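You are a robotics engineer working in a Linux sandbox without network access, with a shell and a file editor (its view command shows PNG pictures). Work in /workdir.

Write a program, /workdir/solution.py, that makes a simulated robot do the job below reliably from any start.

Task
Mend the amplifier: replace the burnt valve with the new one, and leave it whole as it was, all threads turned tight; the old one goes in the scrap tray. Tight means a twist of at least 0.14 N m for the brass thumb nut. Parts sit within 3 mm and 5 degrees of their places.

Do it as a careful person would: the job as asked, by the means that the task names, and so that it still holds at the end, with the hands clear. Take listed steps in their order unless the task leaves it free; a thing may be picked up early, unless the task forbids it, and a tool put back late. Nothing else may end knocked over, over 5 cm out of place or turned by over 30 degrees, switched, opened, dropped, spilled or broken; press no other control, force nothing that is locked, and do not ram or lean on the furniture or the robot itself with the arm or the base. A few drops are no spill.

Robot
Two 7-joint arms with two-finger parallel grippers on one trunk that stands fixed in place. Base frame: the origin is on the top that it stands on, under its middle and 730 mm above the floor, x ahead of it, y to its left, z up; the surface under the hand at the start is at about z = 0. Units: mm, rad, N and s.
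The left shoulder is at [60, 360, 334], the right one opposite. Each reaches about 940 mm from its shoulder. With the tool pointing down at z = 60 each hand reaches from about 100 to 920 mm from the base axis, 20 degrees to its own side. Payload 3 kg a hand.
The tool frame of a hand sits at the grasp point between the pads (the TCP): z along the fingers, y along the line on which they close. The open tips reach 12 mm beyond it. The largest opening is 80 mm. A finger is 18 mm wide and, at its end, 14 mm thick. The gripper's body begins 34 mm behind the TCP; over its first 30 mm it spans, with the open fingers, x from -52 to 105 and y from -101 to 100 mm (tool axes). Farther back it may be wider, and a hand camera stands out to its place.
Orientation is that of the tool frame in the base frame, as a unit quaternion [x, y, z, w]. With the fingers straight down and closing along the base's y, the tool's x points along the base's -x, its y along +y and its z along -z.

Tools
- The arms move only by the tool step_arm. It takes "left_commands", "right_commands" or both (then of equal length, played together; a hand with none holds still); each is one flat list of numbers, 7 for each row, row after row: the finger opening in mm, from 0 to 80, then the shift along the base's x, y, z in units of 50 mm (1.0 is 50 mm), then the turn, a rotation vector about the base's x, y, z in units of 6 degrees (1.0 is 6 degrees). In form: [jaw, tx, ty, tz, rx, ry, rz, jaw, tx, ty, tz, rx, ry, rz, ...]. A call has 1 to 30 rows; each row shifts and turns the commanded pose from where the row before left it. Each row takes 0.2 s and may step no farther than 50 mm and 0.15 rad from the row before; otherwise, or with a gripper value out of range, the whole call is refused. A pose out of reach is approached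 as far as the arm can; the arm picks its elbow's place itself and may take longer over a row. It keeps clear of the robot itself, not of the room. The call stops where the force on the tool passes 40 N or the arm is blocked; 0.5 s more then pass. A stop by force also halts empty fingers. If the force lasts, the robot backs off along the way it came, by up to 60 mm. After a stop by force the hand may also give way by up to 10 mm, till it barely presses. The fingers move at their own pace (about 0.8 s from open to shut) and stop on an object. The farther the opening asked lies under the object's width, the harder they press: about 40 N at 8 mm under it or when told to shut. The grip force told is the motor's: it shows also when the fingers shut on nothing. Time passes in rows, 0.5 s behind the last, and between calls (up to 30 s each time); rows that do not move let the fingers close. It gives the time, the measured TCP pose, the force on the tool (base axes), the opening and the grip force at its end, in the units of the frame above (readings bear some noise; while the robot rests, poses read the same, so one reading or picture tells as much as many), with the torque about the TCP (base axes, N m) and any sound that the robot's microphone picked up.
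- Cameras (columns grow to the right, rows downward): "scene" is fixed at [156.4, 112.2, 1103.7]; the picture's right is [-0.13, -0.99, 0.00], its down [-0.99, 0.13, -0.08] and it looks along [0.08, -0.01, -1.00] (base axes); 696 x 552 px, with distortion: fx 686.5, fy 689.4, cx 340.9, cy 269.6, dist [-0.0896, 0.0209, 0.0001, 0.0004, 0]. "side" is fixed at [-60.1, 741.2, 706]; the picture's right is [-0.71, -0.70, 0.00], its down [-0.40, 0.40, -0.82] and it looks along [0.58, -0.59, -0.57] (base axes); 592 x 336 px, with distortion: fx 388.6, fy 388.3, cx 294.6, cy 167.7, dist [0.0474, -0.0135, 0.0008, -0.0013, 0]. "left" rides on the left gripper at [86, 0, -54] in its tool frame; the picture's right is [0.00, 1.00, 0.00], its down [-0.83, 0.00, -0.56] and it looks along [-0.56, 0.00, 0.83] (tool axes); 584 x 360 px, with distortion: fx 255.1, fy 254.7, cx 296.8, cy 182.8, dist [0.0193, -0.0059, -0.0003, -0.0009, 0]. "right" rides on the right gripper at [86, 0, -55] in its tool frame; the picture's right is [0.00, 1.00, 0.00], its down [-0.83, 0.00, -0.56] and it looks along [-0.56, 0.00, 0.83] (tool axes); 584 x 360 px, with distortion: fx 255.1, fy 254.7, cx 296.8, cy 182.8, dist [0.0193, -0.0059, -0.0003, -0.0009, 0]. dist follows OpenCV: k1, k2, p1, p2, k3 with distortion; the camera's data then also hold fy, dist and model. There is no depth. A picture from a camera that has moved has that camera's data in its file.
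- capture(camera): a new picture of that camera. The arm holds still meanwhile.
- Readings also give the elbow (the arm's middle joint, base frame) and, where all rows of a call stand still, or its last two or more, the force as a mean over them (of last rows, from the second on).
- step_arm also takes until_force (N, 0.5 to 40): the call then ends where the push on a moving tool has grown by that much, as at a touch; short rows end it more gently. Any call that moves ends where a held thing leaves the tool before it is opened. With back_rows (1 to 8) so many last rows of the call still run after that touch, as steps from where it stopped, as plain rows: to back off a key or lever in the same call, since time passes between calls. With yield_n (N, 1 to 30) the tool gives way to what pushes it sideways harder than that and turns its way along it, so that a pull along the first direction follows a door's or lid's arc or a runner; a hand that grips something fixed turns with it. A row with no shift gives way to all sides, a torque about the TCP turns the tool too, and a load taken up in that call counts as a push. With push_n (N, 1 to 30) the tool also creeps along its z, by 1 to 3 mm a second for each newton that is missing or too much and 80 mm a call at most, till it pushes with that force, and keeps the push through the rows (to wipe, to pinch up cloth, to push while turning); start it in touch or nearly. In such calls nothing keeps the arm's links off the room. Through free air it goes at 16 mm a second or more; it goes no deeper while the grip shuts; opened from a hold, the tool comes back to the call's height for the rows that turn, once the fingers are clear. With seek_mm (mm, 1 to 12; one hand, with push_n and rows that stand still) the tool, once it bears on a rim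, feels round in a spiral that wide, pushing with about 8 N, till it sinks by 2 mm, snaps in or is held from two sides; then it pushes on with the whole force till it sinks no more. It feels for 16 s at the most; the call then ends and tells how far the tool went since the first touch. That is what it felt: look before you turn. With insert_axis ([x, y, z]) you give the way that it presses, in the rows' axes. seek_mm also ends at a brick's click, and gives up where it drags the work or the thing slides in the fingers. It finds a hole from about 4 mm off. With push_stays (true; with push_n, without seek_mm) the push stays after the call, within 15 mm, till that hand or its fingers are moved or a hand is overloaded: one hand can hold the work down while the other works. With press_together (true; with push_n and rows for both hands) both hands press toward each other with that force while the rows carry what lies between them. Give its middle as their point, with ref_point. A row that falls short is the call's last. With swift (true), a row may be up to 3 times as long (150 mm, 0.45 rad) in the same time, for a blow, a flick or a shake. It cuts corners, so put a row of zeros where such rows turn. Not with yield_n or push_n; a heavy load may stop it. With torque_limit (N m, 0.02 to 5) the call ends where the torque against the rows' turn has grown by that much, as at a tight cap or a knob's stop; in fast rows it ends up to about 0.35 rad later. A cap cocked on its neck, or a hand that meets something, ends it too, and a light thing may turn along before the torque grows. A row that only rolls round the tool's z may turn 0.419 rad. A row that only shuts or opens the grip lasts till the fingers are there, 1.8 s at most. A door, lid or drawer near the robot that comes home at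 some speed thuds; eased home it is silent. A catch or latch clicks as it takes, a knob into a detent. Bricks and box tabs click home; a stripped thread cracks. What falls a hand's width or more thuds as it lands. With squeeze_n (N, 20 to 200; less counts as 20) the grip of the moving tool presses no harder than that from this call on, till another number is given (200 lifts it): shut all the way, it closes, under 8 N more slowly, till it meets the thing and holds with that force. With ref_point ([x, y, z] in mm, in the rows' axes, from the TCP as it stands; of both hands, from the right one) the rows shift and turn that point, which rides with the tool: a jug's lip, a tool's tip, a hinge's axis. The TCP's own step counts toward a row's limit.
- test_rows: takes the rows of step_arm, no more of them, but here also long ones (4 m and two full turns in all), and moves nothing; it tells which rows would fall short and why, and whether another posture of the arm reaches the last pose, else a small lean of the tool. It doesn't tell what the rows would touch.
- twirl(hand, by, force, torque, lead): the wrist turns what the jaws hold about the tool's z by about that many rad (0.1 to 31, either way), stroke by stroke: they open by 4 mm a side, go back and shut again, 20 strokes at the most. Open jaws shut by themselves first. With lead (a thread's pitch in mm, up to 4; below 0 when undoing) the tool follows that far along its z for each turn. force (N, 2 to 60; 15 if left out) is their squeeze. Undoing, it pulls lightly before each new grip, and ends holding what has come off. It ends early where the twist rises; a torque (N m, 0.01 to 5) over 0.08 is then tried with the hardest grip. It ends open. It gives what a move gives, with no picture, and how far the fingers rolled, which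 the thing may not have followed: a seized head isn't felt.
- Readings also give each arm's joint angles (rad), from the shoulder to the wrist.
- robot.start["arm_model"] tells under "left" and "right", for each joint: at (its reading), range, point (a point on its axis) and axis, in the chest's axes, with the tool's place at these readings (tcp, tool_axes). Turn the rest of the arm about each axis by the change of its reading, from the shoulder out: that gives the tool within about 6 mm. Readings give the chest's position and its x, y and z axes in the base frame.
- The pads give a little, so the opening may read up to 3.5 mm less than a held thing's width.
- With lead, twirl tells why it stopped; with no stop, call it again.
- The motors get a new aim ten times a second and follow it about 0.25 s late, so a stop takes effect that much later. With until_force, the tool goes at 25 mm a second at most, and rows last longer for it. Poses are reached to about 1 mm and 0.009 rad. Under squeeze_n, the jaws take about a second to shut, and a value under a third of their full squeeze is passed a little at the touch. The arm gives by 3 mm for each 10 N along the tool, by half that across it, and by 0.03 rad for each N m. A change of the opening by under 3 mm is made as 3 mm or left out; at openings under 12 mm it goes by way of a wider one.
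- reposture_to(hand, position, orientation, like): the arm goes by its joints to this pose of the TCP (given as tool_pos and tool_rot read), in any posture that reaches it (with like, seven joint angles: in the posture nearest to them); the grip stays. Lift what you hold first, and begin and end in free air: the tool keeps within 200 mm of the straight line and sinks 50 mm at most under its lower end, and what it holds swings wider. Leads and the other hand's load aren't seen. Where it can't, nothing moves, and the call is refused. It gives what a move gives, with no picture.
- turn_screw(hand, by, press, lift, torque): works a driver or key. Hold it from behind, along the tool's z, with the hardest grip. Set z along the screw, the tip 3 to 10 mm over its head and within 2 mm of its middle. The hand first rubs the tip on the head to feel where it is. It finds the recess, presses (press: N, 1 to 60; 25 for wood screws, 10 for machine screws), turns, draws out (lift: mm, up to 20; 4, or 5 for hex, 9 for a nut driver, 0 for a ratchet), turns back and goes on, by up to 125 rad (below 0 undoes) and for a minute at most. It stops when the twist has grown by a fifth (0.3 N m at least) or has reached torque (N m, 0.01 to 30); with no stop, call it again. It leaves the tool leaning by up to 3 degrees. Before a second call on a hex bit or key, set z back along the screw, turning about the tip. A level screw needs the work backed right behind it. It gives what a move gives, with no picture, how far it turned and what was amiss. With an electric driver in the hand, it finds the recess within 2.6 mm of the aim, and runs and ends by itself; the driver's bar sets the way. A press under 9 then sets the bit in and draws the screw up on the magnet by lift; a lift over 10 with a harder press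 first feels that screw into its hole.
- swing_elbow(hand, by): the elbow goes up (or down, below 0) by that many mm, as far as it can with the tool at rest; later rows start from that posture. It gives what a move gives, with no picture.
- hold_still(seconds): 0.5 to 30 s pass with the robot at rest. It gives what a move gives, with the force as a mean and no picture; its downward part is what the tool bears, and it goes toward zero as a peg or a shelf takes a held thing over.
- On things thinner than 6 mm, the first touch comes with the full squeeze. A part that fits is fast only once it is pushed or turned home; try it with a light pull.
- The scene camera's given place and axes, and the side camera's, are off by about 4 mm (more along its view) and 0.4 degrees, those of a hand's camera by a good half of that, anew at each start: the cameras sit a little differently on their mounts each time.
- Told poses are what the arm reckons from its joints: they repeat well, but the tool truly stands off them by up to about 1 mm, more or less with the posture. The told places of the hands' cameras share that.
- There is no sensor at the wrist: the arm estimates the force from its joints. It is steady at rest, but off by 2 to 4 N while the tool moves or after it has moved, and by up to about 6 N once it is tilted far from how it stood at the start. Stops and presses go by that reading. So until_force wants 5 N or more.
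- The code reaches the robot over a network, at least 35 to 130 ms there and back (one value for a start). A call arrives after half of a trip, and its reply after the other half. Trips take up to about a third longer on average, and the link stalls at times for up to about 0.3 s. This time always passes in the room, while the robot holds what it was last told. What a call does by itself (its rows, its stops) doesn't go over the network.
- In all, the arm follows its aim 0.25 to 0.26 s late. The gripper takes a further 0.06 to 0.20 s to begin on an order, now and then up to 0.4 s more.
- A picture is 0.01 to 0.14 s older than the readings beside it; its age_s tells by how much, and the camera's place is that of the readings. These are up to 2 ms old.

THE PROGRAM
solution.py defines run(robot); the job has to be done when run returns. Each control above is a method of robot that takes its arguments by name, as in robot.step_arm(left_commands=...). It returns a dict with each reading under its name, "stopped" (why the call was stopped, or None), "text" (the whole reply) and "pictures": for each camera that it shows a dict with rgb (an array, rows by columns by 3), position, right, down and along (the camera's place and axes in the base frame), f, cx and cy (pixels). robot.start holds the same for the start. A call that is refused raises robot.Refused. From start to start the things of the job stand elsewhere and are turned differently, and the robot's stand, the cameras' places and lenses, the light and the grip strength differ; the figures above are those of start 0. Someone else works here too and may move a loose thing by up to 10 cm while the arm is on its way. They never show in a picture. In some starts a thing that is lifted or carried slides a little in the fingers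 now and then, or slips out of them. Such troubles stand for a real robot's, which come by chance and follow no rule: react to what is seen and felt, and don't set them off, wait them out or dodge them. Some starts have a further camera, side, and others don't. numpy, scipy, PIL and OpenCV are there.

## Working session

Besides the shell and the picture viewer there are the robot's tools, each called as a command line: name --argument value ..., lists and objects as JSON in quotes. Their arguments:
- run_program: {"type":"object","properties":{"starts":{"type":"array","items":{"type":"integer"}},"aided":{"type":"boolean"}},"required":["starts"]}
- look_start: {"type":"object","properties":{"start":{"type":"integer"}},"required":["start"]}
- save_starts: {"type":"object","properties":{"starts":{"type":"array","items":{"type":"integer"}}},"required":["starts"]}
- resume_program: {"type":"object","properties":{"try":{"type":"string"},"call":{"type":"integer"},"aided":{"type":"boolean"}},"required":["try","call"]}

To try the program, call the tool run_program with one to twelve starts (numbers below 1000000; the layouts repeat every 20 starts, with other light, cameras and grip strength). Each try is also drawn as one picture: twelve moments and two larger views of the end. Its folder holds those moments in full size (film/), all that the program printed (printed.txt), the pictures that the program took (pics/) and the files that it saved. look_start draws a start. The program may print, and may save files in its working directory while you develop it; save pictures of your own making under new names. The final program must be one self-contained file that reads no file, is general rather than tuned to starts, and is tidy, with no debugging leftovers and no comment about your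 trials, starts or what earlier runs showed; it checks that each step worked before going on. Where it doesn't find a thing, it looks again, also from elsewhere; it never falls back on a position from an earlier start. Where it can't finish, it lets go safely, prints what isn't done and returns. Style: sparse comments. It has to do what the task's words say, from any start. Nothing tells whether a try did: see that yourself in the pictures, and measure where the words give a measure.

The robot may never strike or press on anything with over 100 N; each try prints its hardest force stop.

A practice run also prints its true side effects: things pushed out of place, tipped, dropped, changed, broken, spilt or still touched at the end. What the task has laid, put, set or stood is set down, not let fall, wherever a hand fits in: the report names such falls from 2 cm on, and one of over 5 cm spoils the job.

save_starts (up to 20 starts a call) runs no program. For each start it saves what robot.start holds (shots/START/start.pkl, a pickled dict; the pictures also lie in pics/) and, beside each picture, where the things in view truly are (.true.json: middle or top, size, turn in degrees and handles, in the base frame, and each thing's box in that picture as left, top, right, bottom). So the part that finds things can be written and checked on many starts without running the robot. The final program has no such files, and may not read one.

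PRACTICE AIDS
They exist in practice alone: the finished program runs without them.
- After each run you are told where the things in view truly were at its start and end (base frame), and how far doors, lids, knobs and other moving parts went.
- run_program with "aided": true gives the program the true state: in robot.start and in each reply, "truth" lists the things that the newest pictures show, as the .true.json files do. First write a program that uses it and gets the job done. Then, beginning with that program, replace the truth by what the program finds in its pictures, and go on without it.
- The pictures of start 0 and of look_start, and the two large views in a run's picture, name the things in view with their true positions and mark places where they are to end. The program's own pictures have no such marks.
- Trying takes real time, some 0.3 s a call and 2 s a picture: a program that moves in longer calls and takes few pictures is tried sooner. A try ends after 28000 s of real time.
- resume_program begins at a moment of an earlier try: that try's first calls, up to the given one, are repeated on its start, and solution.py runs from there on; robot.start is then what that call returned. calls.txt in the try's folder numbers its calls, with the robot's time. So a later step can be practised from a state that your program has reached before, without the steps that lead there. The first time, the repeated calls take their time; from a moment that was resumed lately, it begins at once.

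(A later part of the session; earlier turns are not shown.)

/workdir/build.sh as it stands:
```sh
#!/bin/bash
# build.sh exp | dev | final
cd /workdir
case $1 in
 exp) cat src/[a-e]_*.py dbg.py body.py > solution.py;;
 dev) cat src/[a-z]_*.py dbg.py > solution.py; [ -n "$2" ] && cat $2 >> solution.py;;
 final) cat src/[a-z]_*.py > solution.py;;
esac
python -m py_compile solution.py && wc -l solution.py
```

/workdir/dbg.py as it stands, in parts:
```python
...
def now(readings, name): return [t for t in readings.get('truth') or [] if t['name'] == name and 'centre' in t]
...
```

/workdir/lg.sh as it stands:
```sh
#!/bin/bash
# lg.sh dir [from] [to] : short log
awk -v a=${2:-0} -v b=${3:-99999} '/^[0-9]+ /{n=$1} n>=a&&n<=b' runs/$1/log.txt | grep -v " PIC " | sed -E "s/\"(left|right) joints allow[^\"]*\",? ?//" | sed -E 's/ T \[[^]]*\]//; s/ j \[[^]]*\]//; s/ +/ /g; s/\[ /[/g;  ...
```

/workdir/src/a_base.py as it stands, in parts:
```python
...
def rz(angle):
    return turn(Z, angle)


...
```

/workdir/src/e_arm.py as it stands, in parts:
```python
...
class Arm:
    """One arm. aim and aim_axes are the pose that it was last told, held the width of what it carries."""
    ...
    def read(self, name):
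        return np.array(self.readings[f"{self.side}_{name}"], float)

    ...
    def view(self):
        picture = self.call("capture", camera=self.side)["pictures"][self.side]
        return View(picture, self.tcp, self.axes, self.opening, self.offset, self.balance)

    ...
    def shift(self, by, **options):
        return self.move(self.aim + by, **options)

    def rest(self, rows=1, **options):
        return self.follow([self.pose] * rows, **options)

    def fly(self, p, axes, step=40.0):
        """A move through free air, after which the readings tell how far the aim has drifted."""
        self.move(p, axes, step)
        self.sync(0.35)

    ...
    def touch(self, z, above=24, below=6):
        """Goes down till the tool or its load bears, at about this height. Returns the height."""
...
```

```bash
cd /workdir && W=220 ./lg.sh 041_start25 400 480 | grep "TRUTH\|press_home\|find_s\|find_b\|TROUBLE" | sed -E "s/\['stop [0-9]+ : the force.*//; s/, 'seek_mm.*\]\}/}/; s/(attempt|fit_new_valve|plug_valve_in)\///g; s/ <- .*//; s/\{'until_force': 5.5\}//; s/op 2[0-9.]* [0-9.]*//" | cut -c1-150 | tail -12; for r in runs/037_start* runs/041_start*; do grep -h "plug_valve_in/press_home\|press_home/g/seek" $r/log.txt | grep " l " | sed -E 's/.* at (\[[^]]*\]) F (\[[^]]*\]).* j \[[^]]*\]/\1 \2/; s/ +/ /g; s/stopped.*//' | tr '\n' '|' | cut -c1-250; echo; done | grep -v "^$"; cat > /tmp/x.py <<'EOF'
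def run(robot):
    r = dict(robot.start); arm = Arm(robot, 'left', r); arm.jaw = 0.0
    def show(tag):
        v = arm.view(); t = now(r, 'new valve')[0]
        print(tag, arm.tcp, arm.read('force'), t['centre'], t['yaw'], t['tilt'], int(arm.snapped))
    axes = arm.axes
    for yaw in (0, 2, 4, -3, -5, 8):
        arm.fly((352.9, 131.0, 150), rz(yaw) @ axes)
        arm.touch(114, above=20); show('yaw %d touch' % yaw)
        for f in (8, 14, 20, 26):
            arm.rest(5, push_n=f); show('  %d' % f)
            if arm.snapped: break
        arm.shift(25 * Z, step=3); arm.snapped = False
EOF
./build.sh dev /tmp/x.py
```

```text
 = find_base [424.3 323.12 26.]
 = find_stripe -95.68
 TRUTH [('new valve', [351.0, 132.0, 163.0], -95.0, 1)]
 = find_socket [353.44 130.79 64.]
 = find_base [352.93 130.7 134.43]
 = find_stripe 175.3
450 728.8 l press_home {'push_n': 25} at [354.4 129.8 114.3] F [1.3 0.2 13.2]  ['heard: snap']
 TRUTH [('new valve', [353.0, 131.0, 87.0], -92.0, 0)]
 = find_shield [400.05 -110.76 86.]
 = find_shield [399.95 -110.99 86.]
470 760.9 r put_on_shield/press_home {'push_n': 16} at [352.4 130.2 121.6] F [-7.1 -7. 16.] op 39.4 27.4 
 TRUTH [('valve shield', [353.0, 131.0, 98.0], -90.0, 0)]
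[353.6 130.8 113.9] [-4.1 1.2 26. ] ['heard: snap']|
[353.5 130.9 114.2] [-1.4 1.2 15.6] ['heard: snap']|
[352.9 129.9 113.9] [-6.6 1.2 21.1] ['heard: snap']|
[354. 129.8 114.3] [-10.5 6.2 30.5] ['heard: snap']|
[354.8 128.5 127.6] [-5.6 3.1 27. ] |[354.4 128.9 127.5] [-2. -2.7 14.3] |[351. 128. 114.] [ 0.3 -1.3 2.8] ['the left tool went since the first touch: [-3.2, -0.8, -13.5]', 'heard: snap', '|
[353.9 180.3 113.3] [-8.4 8.3 26.9] ['heard: snap']|
[354. 131.7 114.3] [-5.2 0.3 20.6] ['heard: snap']|
[353. 81.4 113.5] [-1.5 3.2 21.5] ['heard: snap']|
[353.4 81. 114.2] [-3.6 4.2 27. ] ['heard: snap']|
[354.1 131.2 114. ] [-4.5 5.8 26.4] ['heard: snap']|
[356.3 128.9 117.4] [-2.9 -0.3 24.6] |[355.8 129.1 117.8] [ 0.2 -0.1 15.7] |[355.8 133.5 118.6] [-2.3 -0.9 5. ] ['the left tool went since the first touch: [0.0, 4.3, 0.8]', '|[356.1 131.3 117.2] [ 2. 6.2 22.5] |[356. 131.6 117.7] [ 3.7 3.6 19.9] |[3
[353.7 80.6 114.4] [-6.9 4. 23. ] ['heard: snap']|
[353.2 81.2 113.6] [-4.5 1.4 23.6] ['heard: snap']|
[353.9 131.2 114. ] [ 0.8 0.3 12.8] ['heard: snap']|
[354.2 129.2 113.1] [-4. 2.7 23. ] ['heard: snap']|
[353.1 130.5 113.8] [-5.9 7.6 27.7] ['heard: snap']|
[353.9 181.2 113.2] [-7.2 1. 24.6] ['heard: snap']|
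1384 solution.py
```

resume_program --try "041_start25" --call 311 --aided true

```text
start 25: the program ran to its end; ended at 535 s after 90 calls; force stops 0; side effects: new valve is still touched; picture: runs/043_start25/film.png
truly, at the start (base frame, mm): valve cage middle [352.0, 75.0, 117.0], turned -90.0 degrees; new valve middle [255.0, 154.0, 25.0], turned 155.0 degrees; output valve middle [352.0, 75.0, 93.0], turned -90.0 degrees; rectifier valve middle [352.0, 19.0, 90.0], turned -90.0 degrees; valve shield middle [352.0, 131.0, 98.0], turned -90.0 degrees; brass thumb nut middle [352.0, 199.0, 70.0], turned -90.0 degrees; brass thumb nut middle [352.0, -49.0, 70.0], turned -90.0 degrees; scrap tray top [439.0, -215.0, 14.0], turned -90.0 degrees; leaflet middle [604.0, 75.0, 143.0], turned -90.0 degrees; amplifier chassis middle [385.0, 75.0, 66.0], turned -90.0 degrees; blue job board middle [440.0, 75.0, 13.0], turned -90.0 degrees; scrap tray middle [439.0, -215.0, 24.0], turned -90.0 degrees
truly, at the end (base frame, mm): valve cage middle [244.0, -166.0, 67.0], turned -90.0 degrees; new valve middle [347.0, 134.0, 117.0], turned -82.0 degrees; output valve middle [353.0, 75.0, 93.0], turned -90.0 degrees; rectifier valve middle [353.0, 19.0, 90.0], turned -90.0 degrees; valve shield middle [401.0, -109.0, 48.0], turned -90.0 degrees; brass thumb nut middle [386.0, 208.0, 67.0], turned 153.0 degrees; brass thumb nut middle [383.0, -59.0, 67.0], turned 174.0 degrees; burnt valve middle [434.0, -207.0, 29.0], turned -78.0 degrees; scrap tray top [439.0, -215.0, 14.0], turned -90.0 degrees; amplifier chassis middle [386.0, 75.0, 66.0], turned -90.0 degrees; blue job board middle [440.0, 75.0, 13.0], turned -90.0 degrees; leaflet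 middle [604.0, 75.0, 143.0], turned -90.0 degrees; scrap tray middle [439.0, -215.0, 24.0], turned -90.0 degrees
yaw 0 touch [353.  130.9 124.4] [-0.9  1.3  2.4] [353.0, 131.0, 97.0] -89.0 0 0
  8 [353.1 130.8 123.5] [-1.9  1.8  7.2] [353.0, 131.0, 97.0] -89.0 0 0
  14 [353.4 130.5 119.3] [-2.1  1.5 11.5] [353.0, 131.0, 93.0] -90.0 1 0
  20 [354.5 129.5 117.4] [-1.3  0.7 20. ] [354.0, 130.0, 91.0] -90.0 2 0
  26 [354.6 129.5 114.1] [-3.3  5.4 27.1] [354.0, 130.0, 88.0] -90.0 2 1
yaw 2 touch [351.2 131.9 127.4] [-1.6 -1.6  1.6] [351.0, 132.0, 101.0] -88.0 1 0
  8 [351.4 131.9 127.4] [-1.  -1.4  5.9] [351.0, 132.0, 101.0] -88.0 1 0
  14 [352.  131.4 127.3] [-1.5  1.1 14. ] [352.0, 131.0, 101.0] -88.0 1 0
  20 [353.8 130.5 127. ] [-0.6 -0.6 21.7] [353.0, 131.0, 101.0] -88.0 3 0
  26 [354.2 129.7 127. ] [ 2.5 -0.1 23.8] [353.0, 130.0, 100.0] -88.0 3 0
yaw 4 touch [350.  133.9 127.3] [-0.5 -0.4  1.6] [349.0, 134.0, 101.0] -86.0 3 0
  8 [350.  132.9 127.1] [ 0.6 -0.1  7.5] [349.0, 133.0, 101.0] -86.0 3 0
  14 [350.4 132.8 127.1] [-0.2 -0.2 12.8] [350.0, 133.0, 101.0] -86.0 3 0
  20 [351.2 132.5 126.8] [-2. -1. 18.] [350.0, 133.0, 101.0] -86.0 4 0
  26 [352.2 131.5 126.8] [-0.2 -0.8 25.8] [351.0, 132.0, 101.0] -86.0 5 0
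yaw -3 touch [350.1 133.2 126.4] [1.8 1.3 1.4] [348.0, 134.0, 101.0] -93.0 6 0
  8 [351.  132.6 126.8] [0.5 1.7 6.9] [349.0, 134.0, 101.0] -92.0 6 0
  14 [350.9 132.6 126.8] [ 1.   1.6 11.9] [349.0, 134.0, 101.0] -92.0 6 0
  20 [351.7 131.8 126.2] [-0.4  1.9 20. ] [350.0, 133.0, 101.0] -93.0 7 0
  26 [352.9 130.9 126.2] [-0.3  0.7 25.2] [350.0, 133.0, 101.0] -93.0 8 0
yaw -5 touch [350.7 132.5 126.1] [1.9 1.  1.1] [348.0, 135.0, 101.0] -95.0 9 0
  8 [350.6 132.5 126.1] [ 1.5 -0.2  5.4] [348.0, 135.0, 101.0] -95.0 9 0
  14 [350.9 132.4 126. ] [-0.5  1.8 13.8] [348.0, 135.0, 101.0] -95.0 9 0
  20 [352.5 131.  125.6] [-1.6 -0.2 18.8] [349.0, 134.0, 101.0] -95.0 11 0
  26 [353.2 130.5 125.2] [-0.5 -1.9 26.8] [350.0, 133.0, 100.0] -96.0 12 0
yaw 8 touch [350.8 133.7 125.8] [ 3.3 -1.   0.2] [348.0, 135.0, 101.0] -83.0 8 0
  8 [350.7 133.2 125.8] [-0.5  0.1  7.5] [348.0, 134.0, 101.0] -82.0 8 0
  14 [350.3 132.9 125.9] [ 0.8  1.6 12.5] [348.0, 134.0, 101.0] -82.0 8 0
  20 [351.6 132.1 125.5] [ 0.2  1.8 20.2] [349.0, 134.0, 101.0] -82.0 10 0
  26 [352.7 131.7 125.2] [ 1.   0.6 25.5] [349.0, 133.0, 101.0] -82.0 11 0
```

```bash
cd /workdir && wc -l src/* && cat build.sh res.sh ed.py lg.sh && cat src/a_base.py src/a_const.py src/b_view.py
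```

```text
   72 src/a_base.py
   21 src/a_const.py
  119 src/b_view.py
  203 src/c_find.py
   38 src/d_plan.py
  201 src/e_arm.py
  605 src/f_job.py
 1259 total
#!/bin/bash
# build.sh exp | dev | final
cd /workdir
case $1 in
 exp) cat src/[a-e]_*.py dbg.py body.py > solution.py;;
 dev) cat src/[a-z]_*.py dbg.py > solution.py; [ -n "$2" ] && cat $2 >> solution.py;;
 final) cat src/[a-z]_*.py > solution.py;;
esac
python -m py_compile solution.py && wc -l solution.py
#!/bin/bash
# res.sh run_dir step [last] [extra.py] : build a program that resumes at this step
cd /workdir
echo "_resume('/workdir/runs/$1/state$(printf %02d $2).pkl', $2, ${3:-99})" > /tmp/res.py
[ -n "$4" ] && cat $4 >> /tmp/res.py
./build.sh dev /tmp/res.py
grep "^STATE $2 " runs/$1/log.txt
def sub(f,a,b,n=1):
    s=open(f).read()
    assert s.count(a)>=1,(f,a)
    if n==1: assert s.count(a)==1,(f,a,s.count(a))
    open(f,'w').write(s.replace(a,b))
def cut(f,a,z,b):
    s=open(f).read(); assert s.count(a)==1,(a,s.count(a)); i=s.index(a); j=s.index(z,i)
    open(f,'w').write(s[:i]+b+s[j:])
A,B,C,D,E,F,K='src/a_base.py','src/b_view.py','src/c_find.py','src/d_plan.py','src/e_arm.py','src/f_job.py','src/a_const.py'
#!/bin/bash
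# lg.sh dir [from] [to] : short log
awk -v a=${2:-0} -v b=${3:-99999} '/^[0-9]+ /{n=$1} n>=a&&n<=b' runs/$1/log.txt | grep -v " PIC " | sed -E "s/\"(left|right) joints allow[^\"]*\",? ?//" | sed -E 's/ T \[[^]]*\]//; s/ j \[[^]]*\]//; s/ +/ /g; s/\[ /[/g; s/ \]/]/g; s/stopped in row/stop/; s/\(left hand\)|\(right hand\)//' | cut -c1-${W:-190}
"""Replaces the burnt valve of the amplifier. Lengths in mm, angles in degrees."""
import contextlib
import itertools
import re

import cv2
import numpy as np
from scipy import ndimage
from scipy.optimize import least_squares
from scipy.spatial.transform import Rotation

X, Y, Z = np.eye(3)
DOWN = np.diag([-1.0, 1.0, -1.0])


class Trouble(Exception):
    """A step went wrong and may be tried again."""


def turn(axis, angle):
    return Rotation.from_rotvec(np.radians(angle) * axis).as_matrix()


def rz(angle):
    return turn(Z, angle)


def ry(angle):
    return turn(Y, angle)


def pointing(yaw, lean=0, roll=0):
    """Tool axes: fingers down, the hand leaning toward the bearing yaw."""
    return rz(yaw) @ ry(lean) @ turn(X, roll) @ DOWN


def wrap(angle):
    return (angle + 180) % 360 - 180


def at(p, z):
    return np.array([p[0], p[1], z], float)


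def unit(v):
    return v / np.linalg.norm(v, axis=-1, keepdims=True)


def apart(a, b):
    return float(np.hypot(a[0] - b[0], a[1] - b[1]))


def bearing(v):
    return float(np.degrees(np.arctan2(v[1], v[0])))


def place(pose, points):
    """Points of a thing that stands at pose = (x, y, yaw), in the base frame."""
    return np.asarray(points, float) @ rz(pose[2]).T + at(pose, 0)


def need(thing, what):
    if thing is None:
        raise Trouble(f"{what} wasn't found")
    return thing


def check(good, fault):
    if not good:
        raise Trouble(fault)


FINGER_PARTS = ([(-2, 13), (16, 13), (16, -12), (-2, -12)], [(-2, -8), (17, -8), (34, -36), (-2, -36)])
CAMERA, CAMERA_LEAN = np.array([86, 0, -54.5]), 34
CELL = 2.0
CLEAR_Z, CARRY_Z = 266.0, 235.0

# Boxes are (x0, x1, y0, y1) in a thing's own axes. The amplifier's start under the middle of its cage.
MAT_Z, MAT_WARM = 10.0, -0.1
CHASSIS, CHASSIS_Z = (-38.6, 117.4, -145, 145), 60.0
FITTINGS = [((44, 112, -45, 126), 122), ((68, 102, -113, -79), 113), ((-20, 20, -74, 20), 140), ((-53, -37, -135, -20), 50)]
CAGE_BODY, CAGE_FOOT = ((-28, 28, -90, 90), 154), (-28, 28, -138, 138)
STUD_Y, NUT_TOP, NUT_WIDTH, SOCKET_Y = 124.0, 77.0, 21.0, 56.0
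TIGHT = 0.22
TRAY, TRAY_Z = (-50, 50, -65, 65), 38.0
BLOCK, BLOCK_Z = (-22, 22, -22, 22), 26.0
VALVE_Z, BASE_RADIUS = 25.0, 16.0
SHIELD = (-20, 20, -20, 20)

# Heights of the TCP, with the part standing on the mat or the chassis.
CAGE_GRIP, SHIELD_GRIP, NUT_GRIP, VALVE_GRIP = 111.0, 62.0, 17.5, 53.0


class View:
    """A picture of a hand camera, with the pose and opening of that hand."""

    def __init__(self, picture, tcp, axes, opening, offset, balance):
        self.rgb = (picture["rgb"] * balance).astype(np.float32)
        self.tcp, self.tool, self.opening = tcp, axes, opening
        self.eye = np.array(picture["position"], float) + axes @ offset
        self.axes = Rotation.from_matrix([picture[k] for k in ("right", "down", "along")]).as_matrix()
        self.focal = np.array([picture["f"], picture.get("fy", picture["f"])])
        self.centre = np.array([picture["cx"], picture["cy"]])
        self.dist = np.array(picture.get("dist", np.zeros(5)), float)
        r, g, b = np.moveaxis(cv2.GaussianBlur(self.rgb, (0, 0), 0.8), 2, 0) + 6
        self.grey = (r + g + b) / 3
        self.light = np.log(self.grey)
        self.warm = (r - b) / (r + b)
        self.red = (r - g) / (r + g)
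        self.free = np.pad(np.ones(np.array(self.grey.shape) - 2, np.float32), 1)
        for side in (1, -1):
            for part in FINGER_PARTS:
                self.hide([(x, side * (opening / 2 + y), z) for x in (-11, 11) for y, z in part])

    def hide(self, corners):
        """Leaves out what lies behind these corners, given in tool axes."""
        cv2.fillConvexPoly(self.free, cv2.convexHull(self.project(self.from_tool(corners)).astype(np.int32)), 0)
        return self

    def from_tool(self, points):
        return np.asarray(points, float) @ self.tool.T + self.tcp

    def project(self, points):
        p = (np.asarray(points, float) - self.eye) @ self.axes.T
        xy = np.clip(p[..., :2] / np.maximum(p[..., 2:], 1), -2, 2)
        x, y, (k1, k2, p1, p2, k3) = xy[..., 0], xy[..., 1], self.dist
        r = x * x + y * y
        bend = 1 + r * (k1 + r * (k2 + r * k3))
        u = x * bend + 2 * p1 * x * y + p2 * (r + 2 * x * x)
        v = y * bend + 2 * p2 * x * y + p1 * (r + 2 * y * y)
        return np.stack([u, v], -1) * self.focal + self.centre

    @staticmethod
    def pixels(image, uv):
        return ndimage.map_coordinates(image, [uv[..., 1], uv[..., 0]], order=1)

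    def sample(self, image, points):
        """Values of the image at these points; nan where they are out of sight."""
        uv = self.project(points)
        return np.where(self.pixels(self.free, uv) > 0.99, self.pixels(image, uv), np.nan)


def segment(a, b, step=3.0):
    """Pairs of near points along an edge that is brighter on its left, as the camera sees it."""
    a, b = np.array(a, float), np.array(b, float)
    count = max(2, int(np.linalg.norm(b - a) / step))
    points = a + (b - a) * (np.arange(count)[:, None] + 0.5) / count
    return np.stack([points, points + 0.2 * unit(b - a)], 1)


def rectangle(x0, x1, y0, y1, z, step=3.0, corner=0.0):
    c = corner
    return np.concatenate([segment((x0 + c, y0, z), (x1 - c, y0, z), step), segment((x1, y0 + c, z), (x1, y1 - c, z), step),
                           segment((x1 - c, y1, z), (x0 + c, y1, z), step), segment((x0, y1 - c, z), (x0, y0 + c, z), step)])


def ring(radius, z, count=48):
    a = np.linspace(0, 2 * np.pi, count, endpoint=False)[:, None] + [0, 0.01]
    return np.stack([radius * np.cos(a), radius * np.sin(a), z + 0 * a], -1)


def fit_edges(view, image, outline, guess, reaches, contrast, spread=None, masked=True):
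    """Fits outline(x) to the edges of the image. Returns x and the share of it that lies on an edge."""
    x = guess = np.array(guess, float)
    pull = np.zeros(len(x)) if spread is None else 1 / np.array(spread, float)
    for reach in reaches:
        uv = view.project(outline(x))
        normal = unit(uv[:, 1] - uv[:, 0])[:, ::-1] * [1, -1]
        steps = np.arange(-reach - 1, reach + 1.01, 0.5)
        line = uv[:, :1] + steps[:, None] * normal[:, None]
        profile = view.pixels(image, line)
        slope = profile[:, 4:] - profile[:, :-4]
        best = np.argmax(slope[:, 1:-1] * (1 - 0.4 * (steps[3:-3] / reach) ** 2), 1) + 1
        a, b, c = (slope[np.arange(len(best)), best + k] for k in (-1, 0, 1))
        shift = steps[best + 2] + 0.25 * np.clip((a - c) / np.minimum(a - 2 * b + c, -1e-6), -2, 2)
        seen = view.pixels(view.free if masked else np.ones_like(image), line).min(1) > 0.99
        good = seen & (b > contrast)
        if good.sum() < 2 * len(x) + 2:
            return x, 0.0
        found, normal = (uv[:, 0] + shift[:, None] * normal)[good], normal[good]

        def misfit(x):
            return ((view.project(outline(x)[good, 0]) - found) * normal).sum(1)

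        x = least_squares(lambda d: np.r_[misfit(x + d), (x + d - guess) * pull], 0 * x,
                          loss="cauchy", f_scale=max(0.5, reach / 4), max_nfev=25).x + x
    return x, float((np.abs(misfit(x)) < 1).sum() / max(seen.sum(), 0.4 * len(seen)))


def camera_offset(view):
    """How far the camera truly sits off its told place (tool axes), from the borders of the finger pads."""
    a, b = view.opening / 2 + 9.4, view.opening / 2 + 8.0
    borders = np.concatenate([segment((9.2, a, 6), (9.2, a, -4), 0.7), segment((7, b, -5.6), (-4, b, -5.6), 0.7),
                              segment((9.2, -a, -4), (9.2, -a, 6), 0.7), segment((-4, -b, -5.6), (7, -b, -5.6), 0.7)])
    span = np.arange(-9.0, 9.1)
    trials = np.stack(np.meshgrid(span, span, span), -1).reshape(-1, 1, 3)
    points = borders[::3, 0]
    outward = 0.9 * np.sign(points[:, 1:2]) * Y
    finger, pad = (view.pixels(view.light, view.project(view.from_tool(points + s * outward - trials))) for s in (1, -1))
    guess = trials[np.argmax(np.minimum(finger - pad, 0.6).mean(1)), 0]
    return fit_edges(view, view.grey, lambda d: view.from_tool(borders - d), guess, (3, 2), 4, masked=False)


def white_balance(view):
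    """Gains that make the white fingers grey."""
    spots = [(9.2, side * (view.opening / 2 + y), z) for side in (1, -1) for y in (10.8, 11.6) for z in range(-3, 6)]
    uv = view.project(view.from_tool(spots))
    colours = np.stack([view.pixels(view.rgb[..., k], uv) for k in range(3)], -1)
    colour = colours[np.argsort(colours.max(1))[:len(colours) // 2]].mean(0)
    return colour.mean() / colour
```

```bash
cd /workdir && cat src/c_find.py src/d_plan.py
```

```text
def grid(x, y, z=0.0):
    return np.stack(np.meshgrid(x, y, z, indexing="ij"), -1)[:, :, 0]


def beyond(pose, box, points):
    """How far the points lie outside the box (x0, x1, y0, y1) of a thing at this pose."""
    x, y, _ = np.moveaxis((points - at(pose, 0)) @ rz(pose[2]), -1, 0)
    return np.max([box[0] - x, x - box[1], box[2] - y, y - box[3]], 0)


def climb(score, x, steps, rounds=5):
    moves = np.stack(np.meshgrid(*[np.arange(-2, 3)] * len(x)), -1).reshape(-1, len(x)) * steps
    for k in range(rounds):
        trials = x + moves / 2 ** k
        scores = score(trials)
        x = trials[np.argmax(scores)]
    return x, float(scores.max())


class Ground:
    """The bench from above, put together from several views."""

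    points = grid(np.arange(100, 760, CELL), np.arange(-600, 800, CELL))

    def __init__(self, views):
        self.views = views
        warm = self.warmth(MAT_Z)
        self.mat = ndimage.binary_opening((warm < MAT_WARM).any(0))
        self.thing = np.isfinite(warm).any(0) & ~self.mat
        self.on_mat = np.zeros(self.mat.shape, np.uint8)
        wide = cv2.findNonZero(ndimage.binary_opening(self.mat, iterations=5).astype(np.uint8))
        if wide is not None:
            cv2.fillConvexPoly(self.on_mat, cv2.convexHull(wide), 1)
        self.on_mat = self.on_mat > 0

    def warmth(self, z):
        return np.array([view.sample(view.warm, self.points + z * Z) for view in self.views])

    def coloured(self, low, high, z):
        """1 where the views show such a warmth at height z, -1 where they show another, 0 out of sight."""
        warm = self.warmth(z)
        return np.isfinite(warm).any(0) * np.where(((warm < low) | (warm > high)).any(0), -1.0, 1.0)

    def match(self, evidence, box, yaws, least, band=12):
        """The pose at which the evidence is high inside the box and low around it, or None."""
        span = np.arange(0, np.abs(box).max() * 1.5 + band, CELL)
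        span = np.r_[-span[:0:-1], span]
        best, pose = least, None
        for yaw in yaws:
            out = beyond((0, 0, yaw), box, grid(span, span))
            inner, outer = out < 0, (out > 0) & (out < band)
            fit = cv2.filter2D(evidence, -1, inner / inner.sum() - outer / outer.sum(), borderType=cv2.BORDER_CONSTANT) / 2
            if fit.max() > best:
                best, pose = fit.max(), at(self.points.reshape(-1, 3)[fit.argmax()], yaw)
        return pose

    def fitting(self, bare, box, yaw, margin):
        span = np.arange(0, np.abs(box).max() * 1.5 + margin, CELL)
        span = np.r_[-span[:0:-1], span]
        outline = (beyond((0, 0, yaw), box, grid(span, span)) < margin).astype(np.uint8)
        return cv2.erode(bare.astype(np.uint8), outline, borderValue=0) > 0

    def covers(self, points):
        cells = np.clip(((points - self.points[0, 0])[:, :2] / CELL).astype(int), 0, np.array(self.mat.shape) - 1)
        return self.on_mat[cells[:, 0], cells[:, 1]].all()

    def leaflet(self, amp):
        """The leaflet that leans behind the amplifier, as a stair of (pose, box, top)."""
        behind = ndimage.binary_opening(self.thing & self.on_mat & (self.points[..., 0] > amp[0] + 140), iterations=12)
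        if not behind.any():
            return []
        (x0, y0, _), (_, y1, _) = self.points[behind].min(0), self.points[behind].max(0)
        return [((0, 0, 0), (x0 + x, x0 + 250, y0, y1), MAT_Z + 1.4 * (x + 20)) for x in range(0, 200, 20)]

    def amplifier(self):
        return self.match(self.thing * 1.0 - self.mat, (-51, 127, -147, 147), range(-45, 46, 3), 0.6)

    def tray(self):
        return self.match(self.coloured(0.35, 1, TRAY_Z), TRAY, range(-90, 90, 6), 0.45)

    def block(self):
        return self.match(self.coloured(0.14, 0.4, BLOCK_Z), BLOCK, range(-45, 45, 9), 0.45, band=8)


def fit_chassis(view, pose, caged):
    """The amplifier's pose from the edges of its chassis as seen from above it, or None."""
    edges = rectangle(*CHASSIS, CHASSIS_Z, step=2, corner=7)
    top = place(pose, edges[:, :1])
    rays = top + np.linspace(0, 110, 23)[:, None] * (view.eye - top) / (view.eye[2] - CHASSIS_Z)
    hidden = [(beyond(pose, box, rays) < 5) & (rays[..., 2] < z + 3) for box, z in FITTINGS + [CAGE_BODY] * caged]
    edges = edges[~np.any(hidden, (0, 2))]
    pose, share = fit_edges(view, view.grey, lambda x: place(x, edges), pose, (9, 5, 2.5, 2), 10, spread=(8, 8, 3))
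    return pose if share > 0.5 else None


def find_disc(view, image, near, radius, reach, contrast):
    """The middle of a level disc at the height of near that stands out in the image, or None."""
    span = np.arange(-reach, reach + 0.1, radius / 6)
    centres = near + grid(span, span).reshape(-1, 1, 3)
    inner, outer = (view.sample(image, centres + ring(share * radius, 0, 16)[:, 0]) for share in (0.75, 1.35))
    score = np.nan_to_num(np.clip(inner - outer, -3 * contrast, 3 * contrast)).mean(1)
    guess = at(centres[np.argmax(score - 1e-4 * contrast * np.linalg.norm(centres[:, 0] - near, axis=1)), 0], radius)
    pixel = np.linalg.norm(near - view.eye) / view.focal[0]
    reaches = max(3, 0.35 * radius / pixel), 3, 2
    x, share = fit_edges(view, image, lambda x: ring(x[2], near[2]) + at(x, 0), guess, reaches, contrast)
    return at(x, near[2]) if share > 0.5 and abs(x[2] / radius - 1) < 0.18 else None


def find_nut(view, near, reach):
    return find_disc(view, view.warm, near, 11.0, reach, 0.05)


def find_valve(view, near, reach, avoid=None):
    """The pose of the new valve as it lies on the mat; its yaw points from the pins to the glass."""
    red = np.clip((view.red - 0.11) / 0.12, 0, 1)
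    metal = np.clip(1.4 - np.abs(view.warm - 0.05) / 0.14, 0, 1)
    around = np.radians([-70, -40, 0, 40, 70])
    parts = [(red, 1, [(t, 15 * np.sin(a), 15 * np.cos(a)) for t in (-26.5, -23, -19, -15, -11.5) for a in around]),
             (red, -0.5, [(t, s, 0) for t in (-26, -19, -12) for s in (-17.5, 17.5)]),
             (red, -0.5, [(-8, 14 * np.sin(a), 14 * np.cos(a)) for a in around[1:4]]),
             (metal, 0.8, [(t, 0, 0) for t in (4, 10, 16, 22)] + [(t, s, 0) for t in (26, 30) for s in (-8, 0, 8)]),
             (metal, -0.6, [(t, s, 0) for t in (8, 16, 22, 26, 30) for s in (-13.5, 13.5)])]

    def score(poses):
        angle = np.radians(poses[:, 2])
        along = np.stack([np.cos(angle), np.sin(angle), 0 * angle], 1)
        centre = poses * [1, 1, 0] + VALVE_Z * Z
        across = unit(np.cross(along, view.eye - centre))
        frame = np.stack([along, across, np.cross(across, along)], 1)
        return sum(weight * np.nan_to_num(view.sample(image, centre[:, None] + np.array(spots) @ frame), nan=0.4).mean(1)
                   for image, weight, spots in parts)

    span = np.arange(-reach - 35, reach + 35, CELL)
    points = at(near, VALVE_Z) + grid(span, span)
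    labels, count = ndimage.label(ndimage.binary_closing(view.sample(red, points) > 0.5, iterations=2))
    best, pose = 1.15, None
    for label in range(1, count + 1):
        blob = points[labels == label]
        if 200 < len(blob) * CELL ** 2 < 4000 and (avoid is None or beyond(avoid, TRAY, blob.mean(0)) > 0):
            bases = blob.mean(0) + grid(np.arange(-16, 17, 4), np.arange(-16, 17, 4)).reshape(-1, 3)
            trials = np.concatenate([(bases + 19 * rz(yaw)[:, 0]) * [1, 1, 0] + yaw * Z for yaw in range(0, 360, 10)])
            x, fit = climb(score, trials[np.argmax(score(trials))], (2, 2, 4), 4)
            if fit > best:
                best, pose = fit, x
    return pose


def find_cage(view):
    """The pose of the cage as it stands on the mat."""
    ground, (box, height) = Ground([view]), CAGE_BODY
    top = height - CHASSIS_Z + MAT_Z
    pose = ground.match(ground.coloured(MAT_WARM, 0.15, top), box, range(-90, 90, 4), 0.5)
    if pose is None:
        return None
    sides = np.concatenate([segment((27, -80, top), (27, 80, top)), segment((-27, 80, top), (-27, -80, top))])
    pose, share = fit_edges(view, -np.abs(view.warm), lambda x: place(x, sides), pose, (12, 6, 3, 2), 0.05, spread=(20, 5, 10))
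    handle = rectangle(-4.4, 4.4, -29, 34, top + 20, step=1.2, corner=1)
    along, _ = fit_edges(view, view.light, lambda y: place(pose, handle + y * Y), [0], (20, 8, 3), 0.15)
    return at(place(pose, along * Y), pose[2]) if share > 0.5 else None


def shows_tray(view, pose):
    """Whether the rim of the tray is still at this pose."""
    inner, outer = (view.sample(view.warm, place(pose, rectangle(*(np.add(TRAY, (-d, d, -d, d))), TRAY_Z)[:, 0])) for d in (-9, 22))
    return (inner > 0.33).sum() > 0.7 * np.isfinite(inner).sum() and (outer > 0.35).sum() < 0.15 * np.isfinite(outer).sum()


def find_shield(view, near, reach):
    return find_disc(view, 2 * np.abs(view.warm) - view.grey / 100, near, 7.8, reach, 0.15)


def find_hole(view, near):
    return find_disc(view, -view.light, near, 10.8, 14, 0.15)


def find_socket(view, near):
    return find_disc(view, -view.light, near, 16.5, 8, 0.15)


def find_stripe(view, foot):
    """The bearing of the white stripe on the base of an upright valve, whose lower rim is at foot."""
    facing = bearing(view.eye - foot)
    angles = facing + np.arange(-66, 67.0)
    out = np.stack([np.cos(np.radians(angles)), np.sin(np.radians(angles)), 0 * angles], 1)
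    wall = view.sample(view.red, foot + BASE_RADIUS * out[:, None] + np.arange(3, 16.0)[:, None] * Z)
    reddest = np.sort(wall, 1)[:, -3]
    dip = np.minimum(reddest[:-28], reddest[28:]) - ndimage.uniform_filter1d(np.nan_to_num(reddest, nan=1), 5)[14:-14]
    dip = np.nan_to_num(dip)
    best = np.argmax(dip)
    near = (np.abs(np.arange(len(dip)) - best) < 12) & (dip > dip[best] / 2)
    return np.average(angles[14:-14][near], weights=dip[near]) if dip[best] > 0.05 else None


def find_base(view, foot, loose):
    """The middle of the lower rim of an upright valve's base. It may lie off foot sideways and in the direction loose."""
    rim, facing = ring(BASE_RADIUS, 0), rz(bearing(view.eye - foot))
    edges = np.concatenate([rim[rim[:, 0, 0] > 0], segment((-2, -BASE_RADIUS, 17), (-2, -BASE_RADIUS, 1), 1.5),
                            segment((-2, BASE_RADIUS, 1), (-2, BASE_RADIUS, 17), 1.5)]) @ facing.T
    ways = np.array([Y, loose]) @ facing.T
    fits = [fit_edges(view, np.clip(view.red, 0.14, 0.4), lambda x: edges + foot + x @ ways, (0, shift), (8, 5, 3, 2), 0.03)
            for shift in (0, -4, -9)]
    x, share = max(fits, key=lambda fit: fit[1])
    return foot + x @ ways if share > 0.35 else None
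def block_of(x, y, z, step=9.0):
    spans = [np.linspace(low, high, int(np.ceil((high - low) / step)) + 1) for low, high in (x, y, z)]
    return np.stack(np.meshgrid(*spans), -1).reshape(-1, 3)


def hand_shape(jaw):
    """Points on the fingers, and on the rest of the hand and the wrist, in tool axes."""
    fingers = np.array([(x, side * (jaw / 2 + y), z) for x in (-9, 9) for side in (1, -1)
                        for y, z in ((0, 12), (14, 12), (0, 0), (16, 0), (18, -10), (25, -22), (33, -34))])
    rest = [block_of((-32, 32), (-101, 101), (-34, -34)), block_of((-52, 32), (-101, 101), (-100, -50), 18),
            block_of((32, 105), (-16, 16), (-46, -46)), block_of((105, 105), (-16, 16), (-78, -46))]
    return fingers, np.concatenate(rest + [ring(62, z, 16)[:, 0] for z in range(-280, -100, 30)])


def clearance(solids, points):
    return min((np.maximum(beyond(pose, box, points), points[:, 2] - top).min() for pose, box, top in solids), default=np.inf)


def hand_room(solids, p, axes, jaw):
    fingers, rest = (p + points @ axes.T for points in hand_shape(jaw))
    return min(clearance(solids, np.r_[fingers, rest]), fingers[:, 2].min() - MAT_Z + 3, rest[:, 2].min() - MAT_Z)


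def cheapest(choices, cost, count):
    costs = np.array([cost(choice) for choice in choices])
    return [(costs[k], choices[k]) for k in np.argsort(costs)[:count] if np.isfinite(costs[k])]


def valve_grasp(valve, flip, lean, roll, along, depth):
    axes = pointing(valve[2] + flip, lean, roll)
    return place(valve, (along, 0, VALVE_Z)) - depth * axes[:, 2], axes


# Grasps of the lying valve: (flip, lean, roll, place along the valve, height of the TCP over its axis).
UPRIGHTING = (0, 45, 0, 9.5, 5)
CARRYING = list(itertools.product((0, 180), (0, 20, -20, 38, -38), (0, 12, -12, 22, -22), (8, 17, -18), (5, 9, 12.5)))
```

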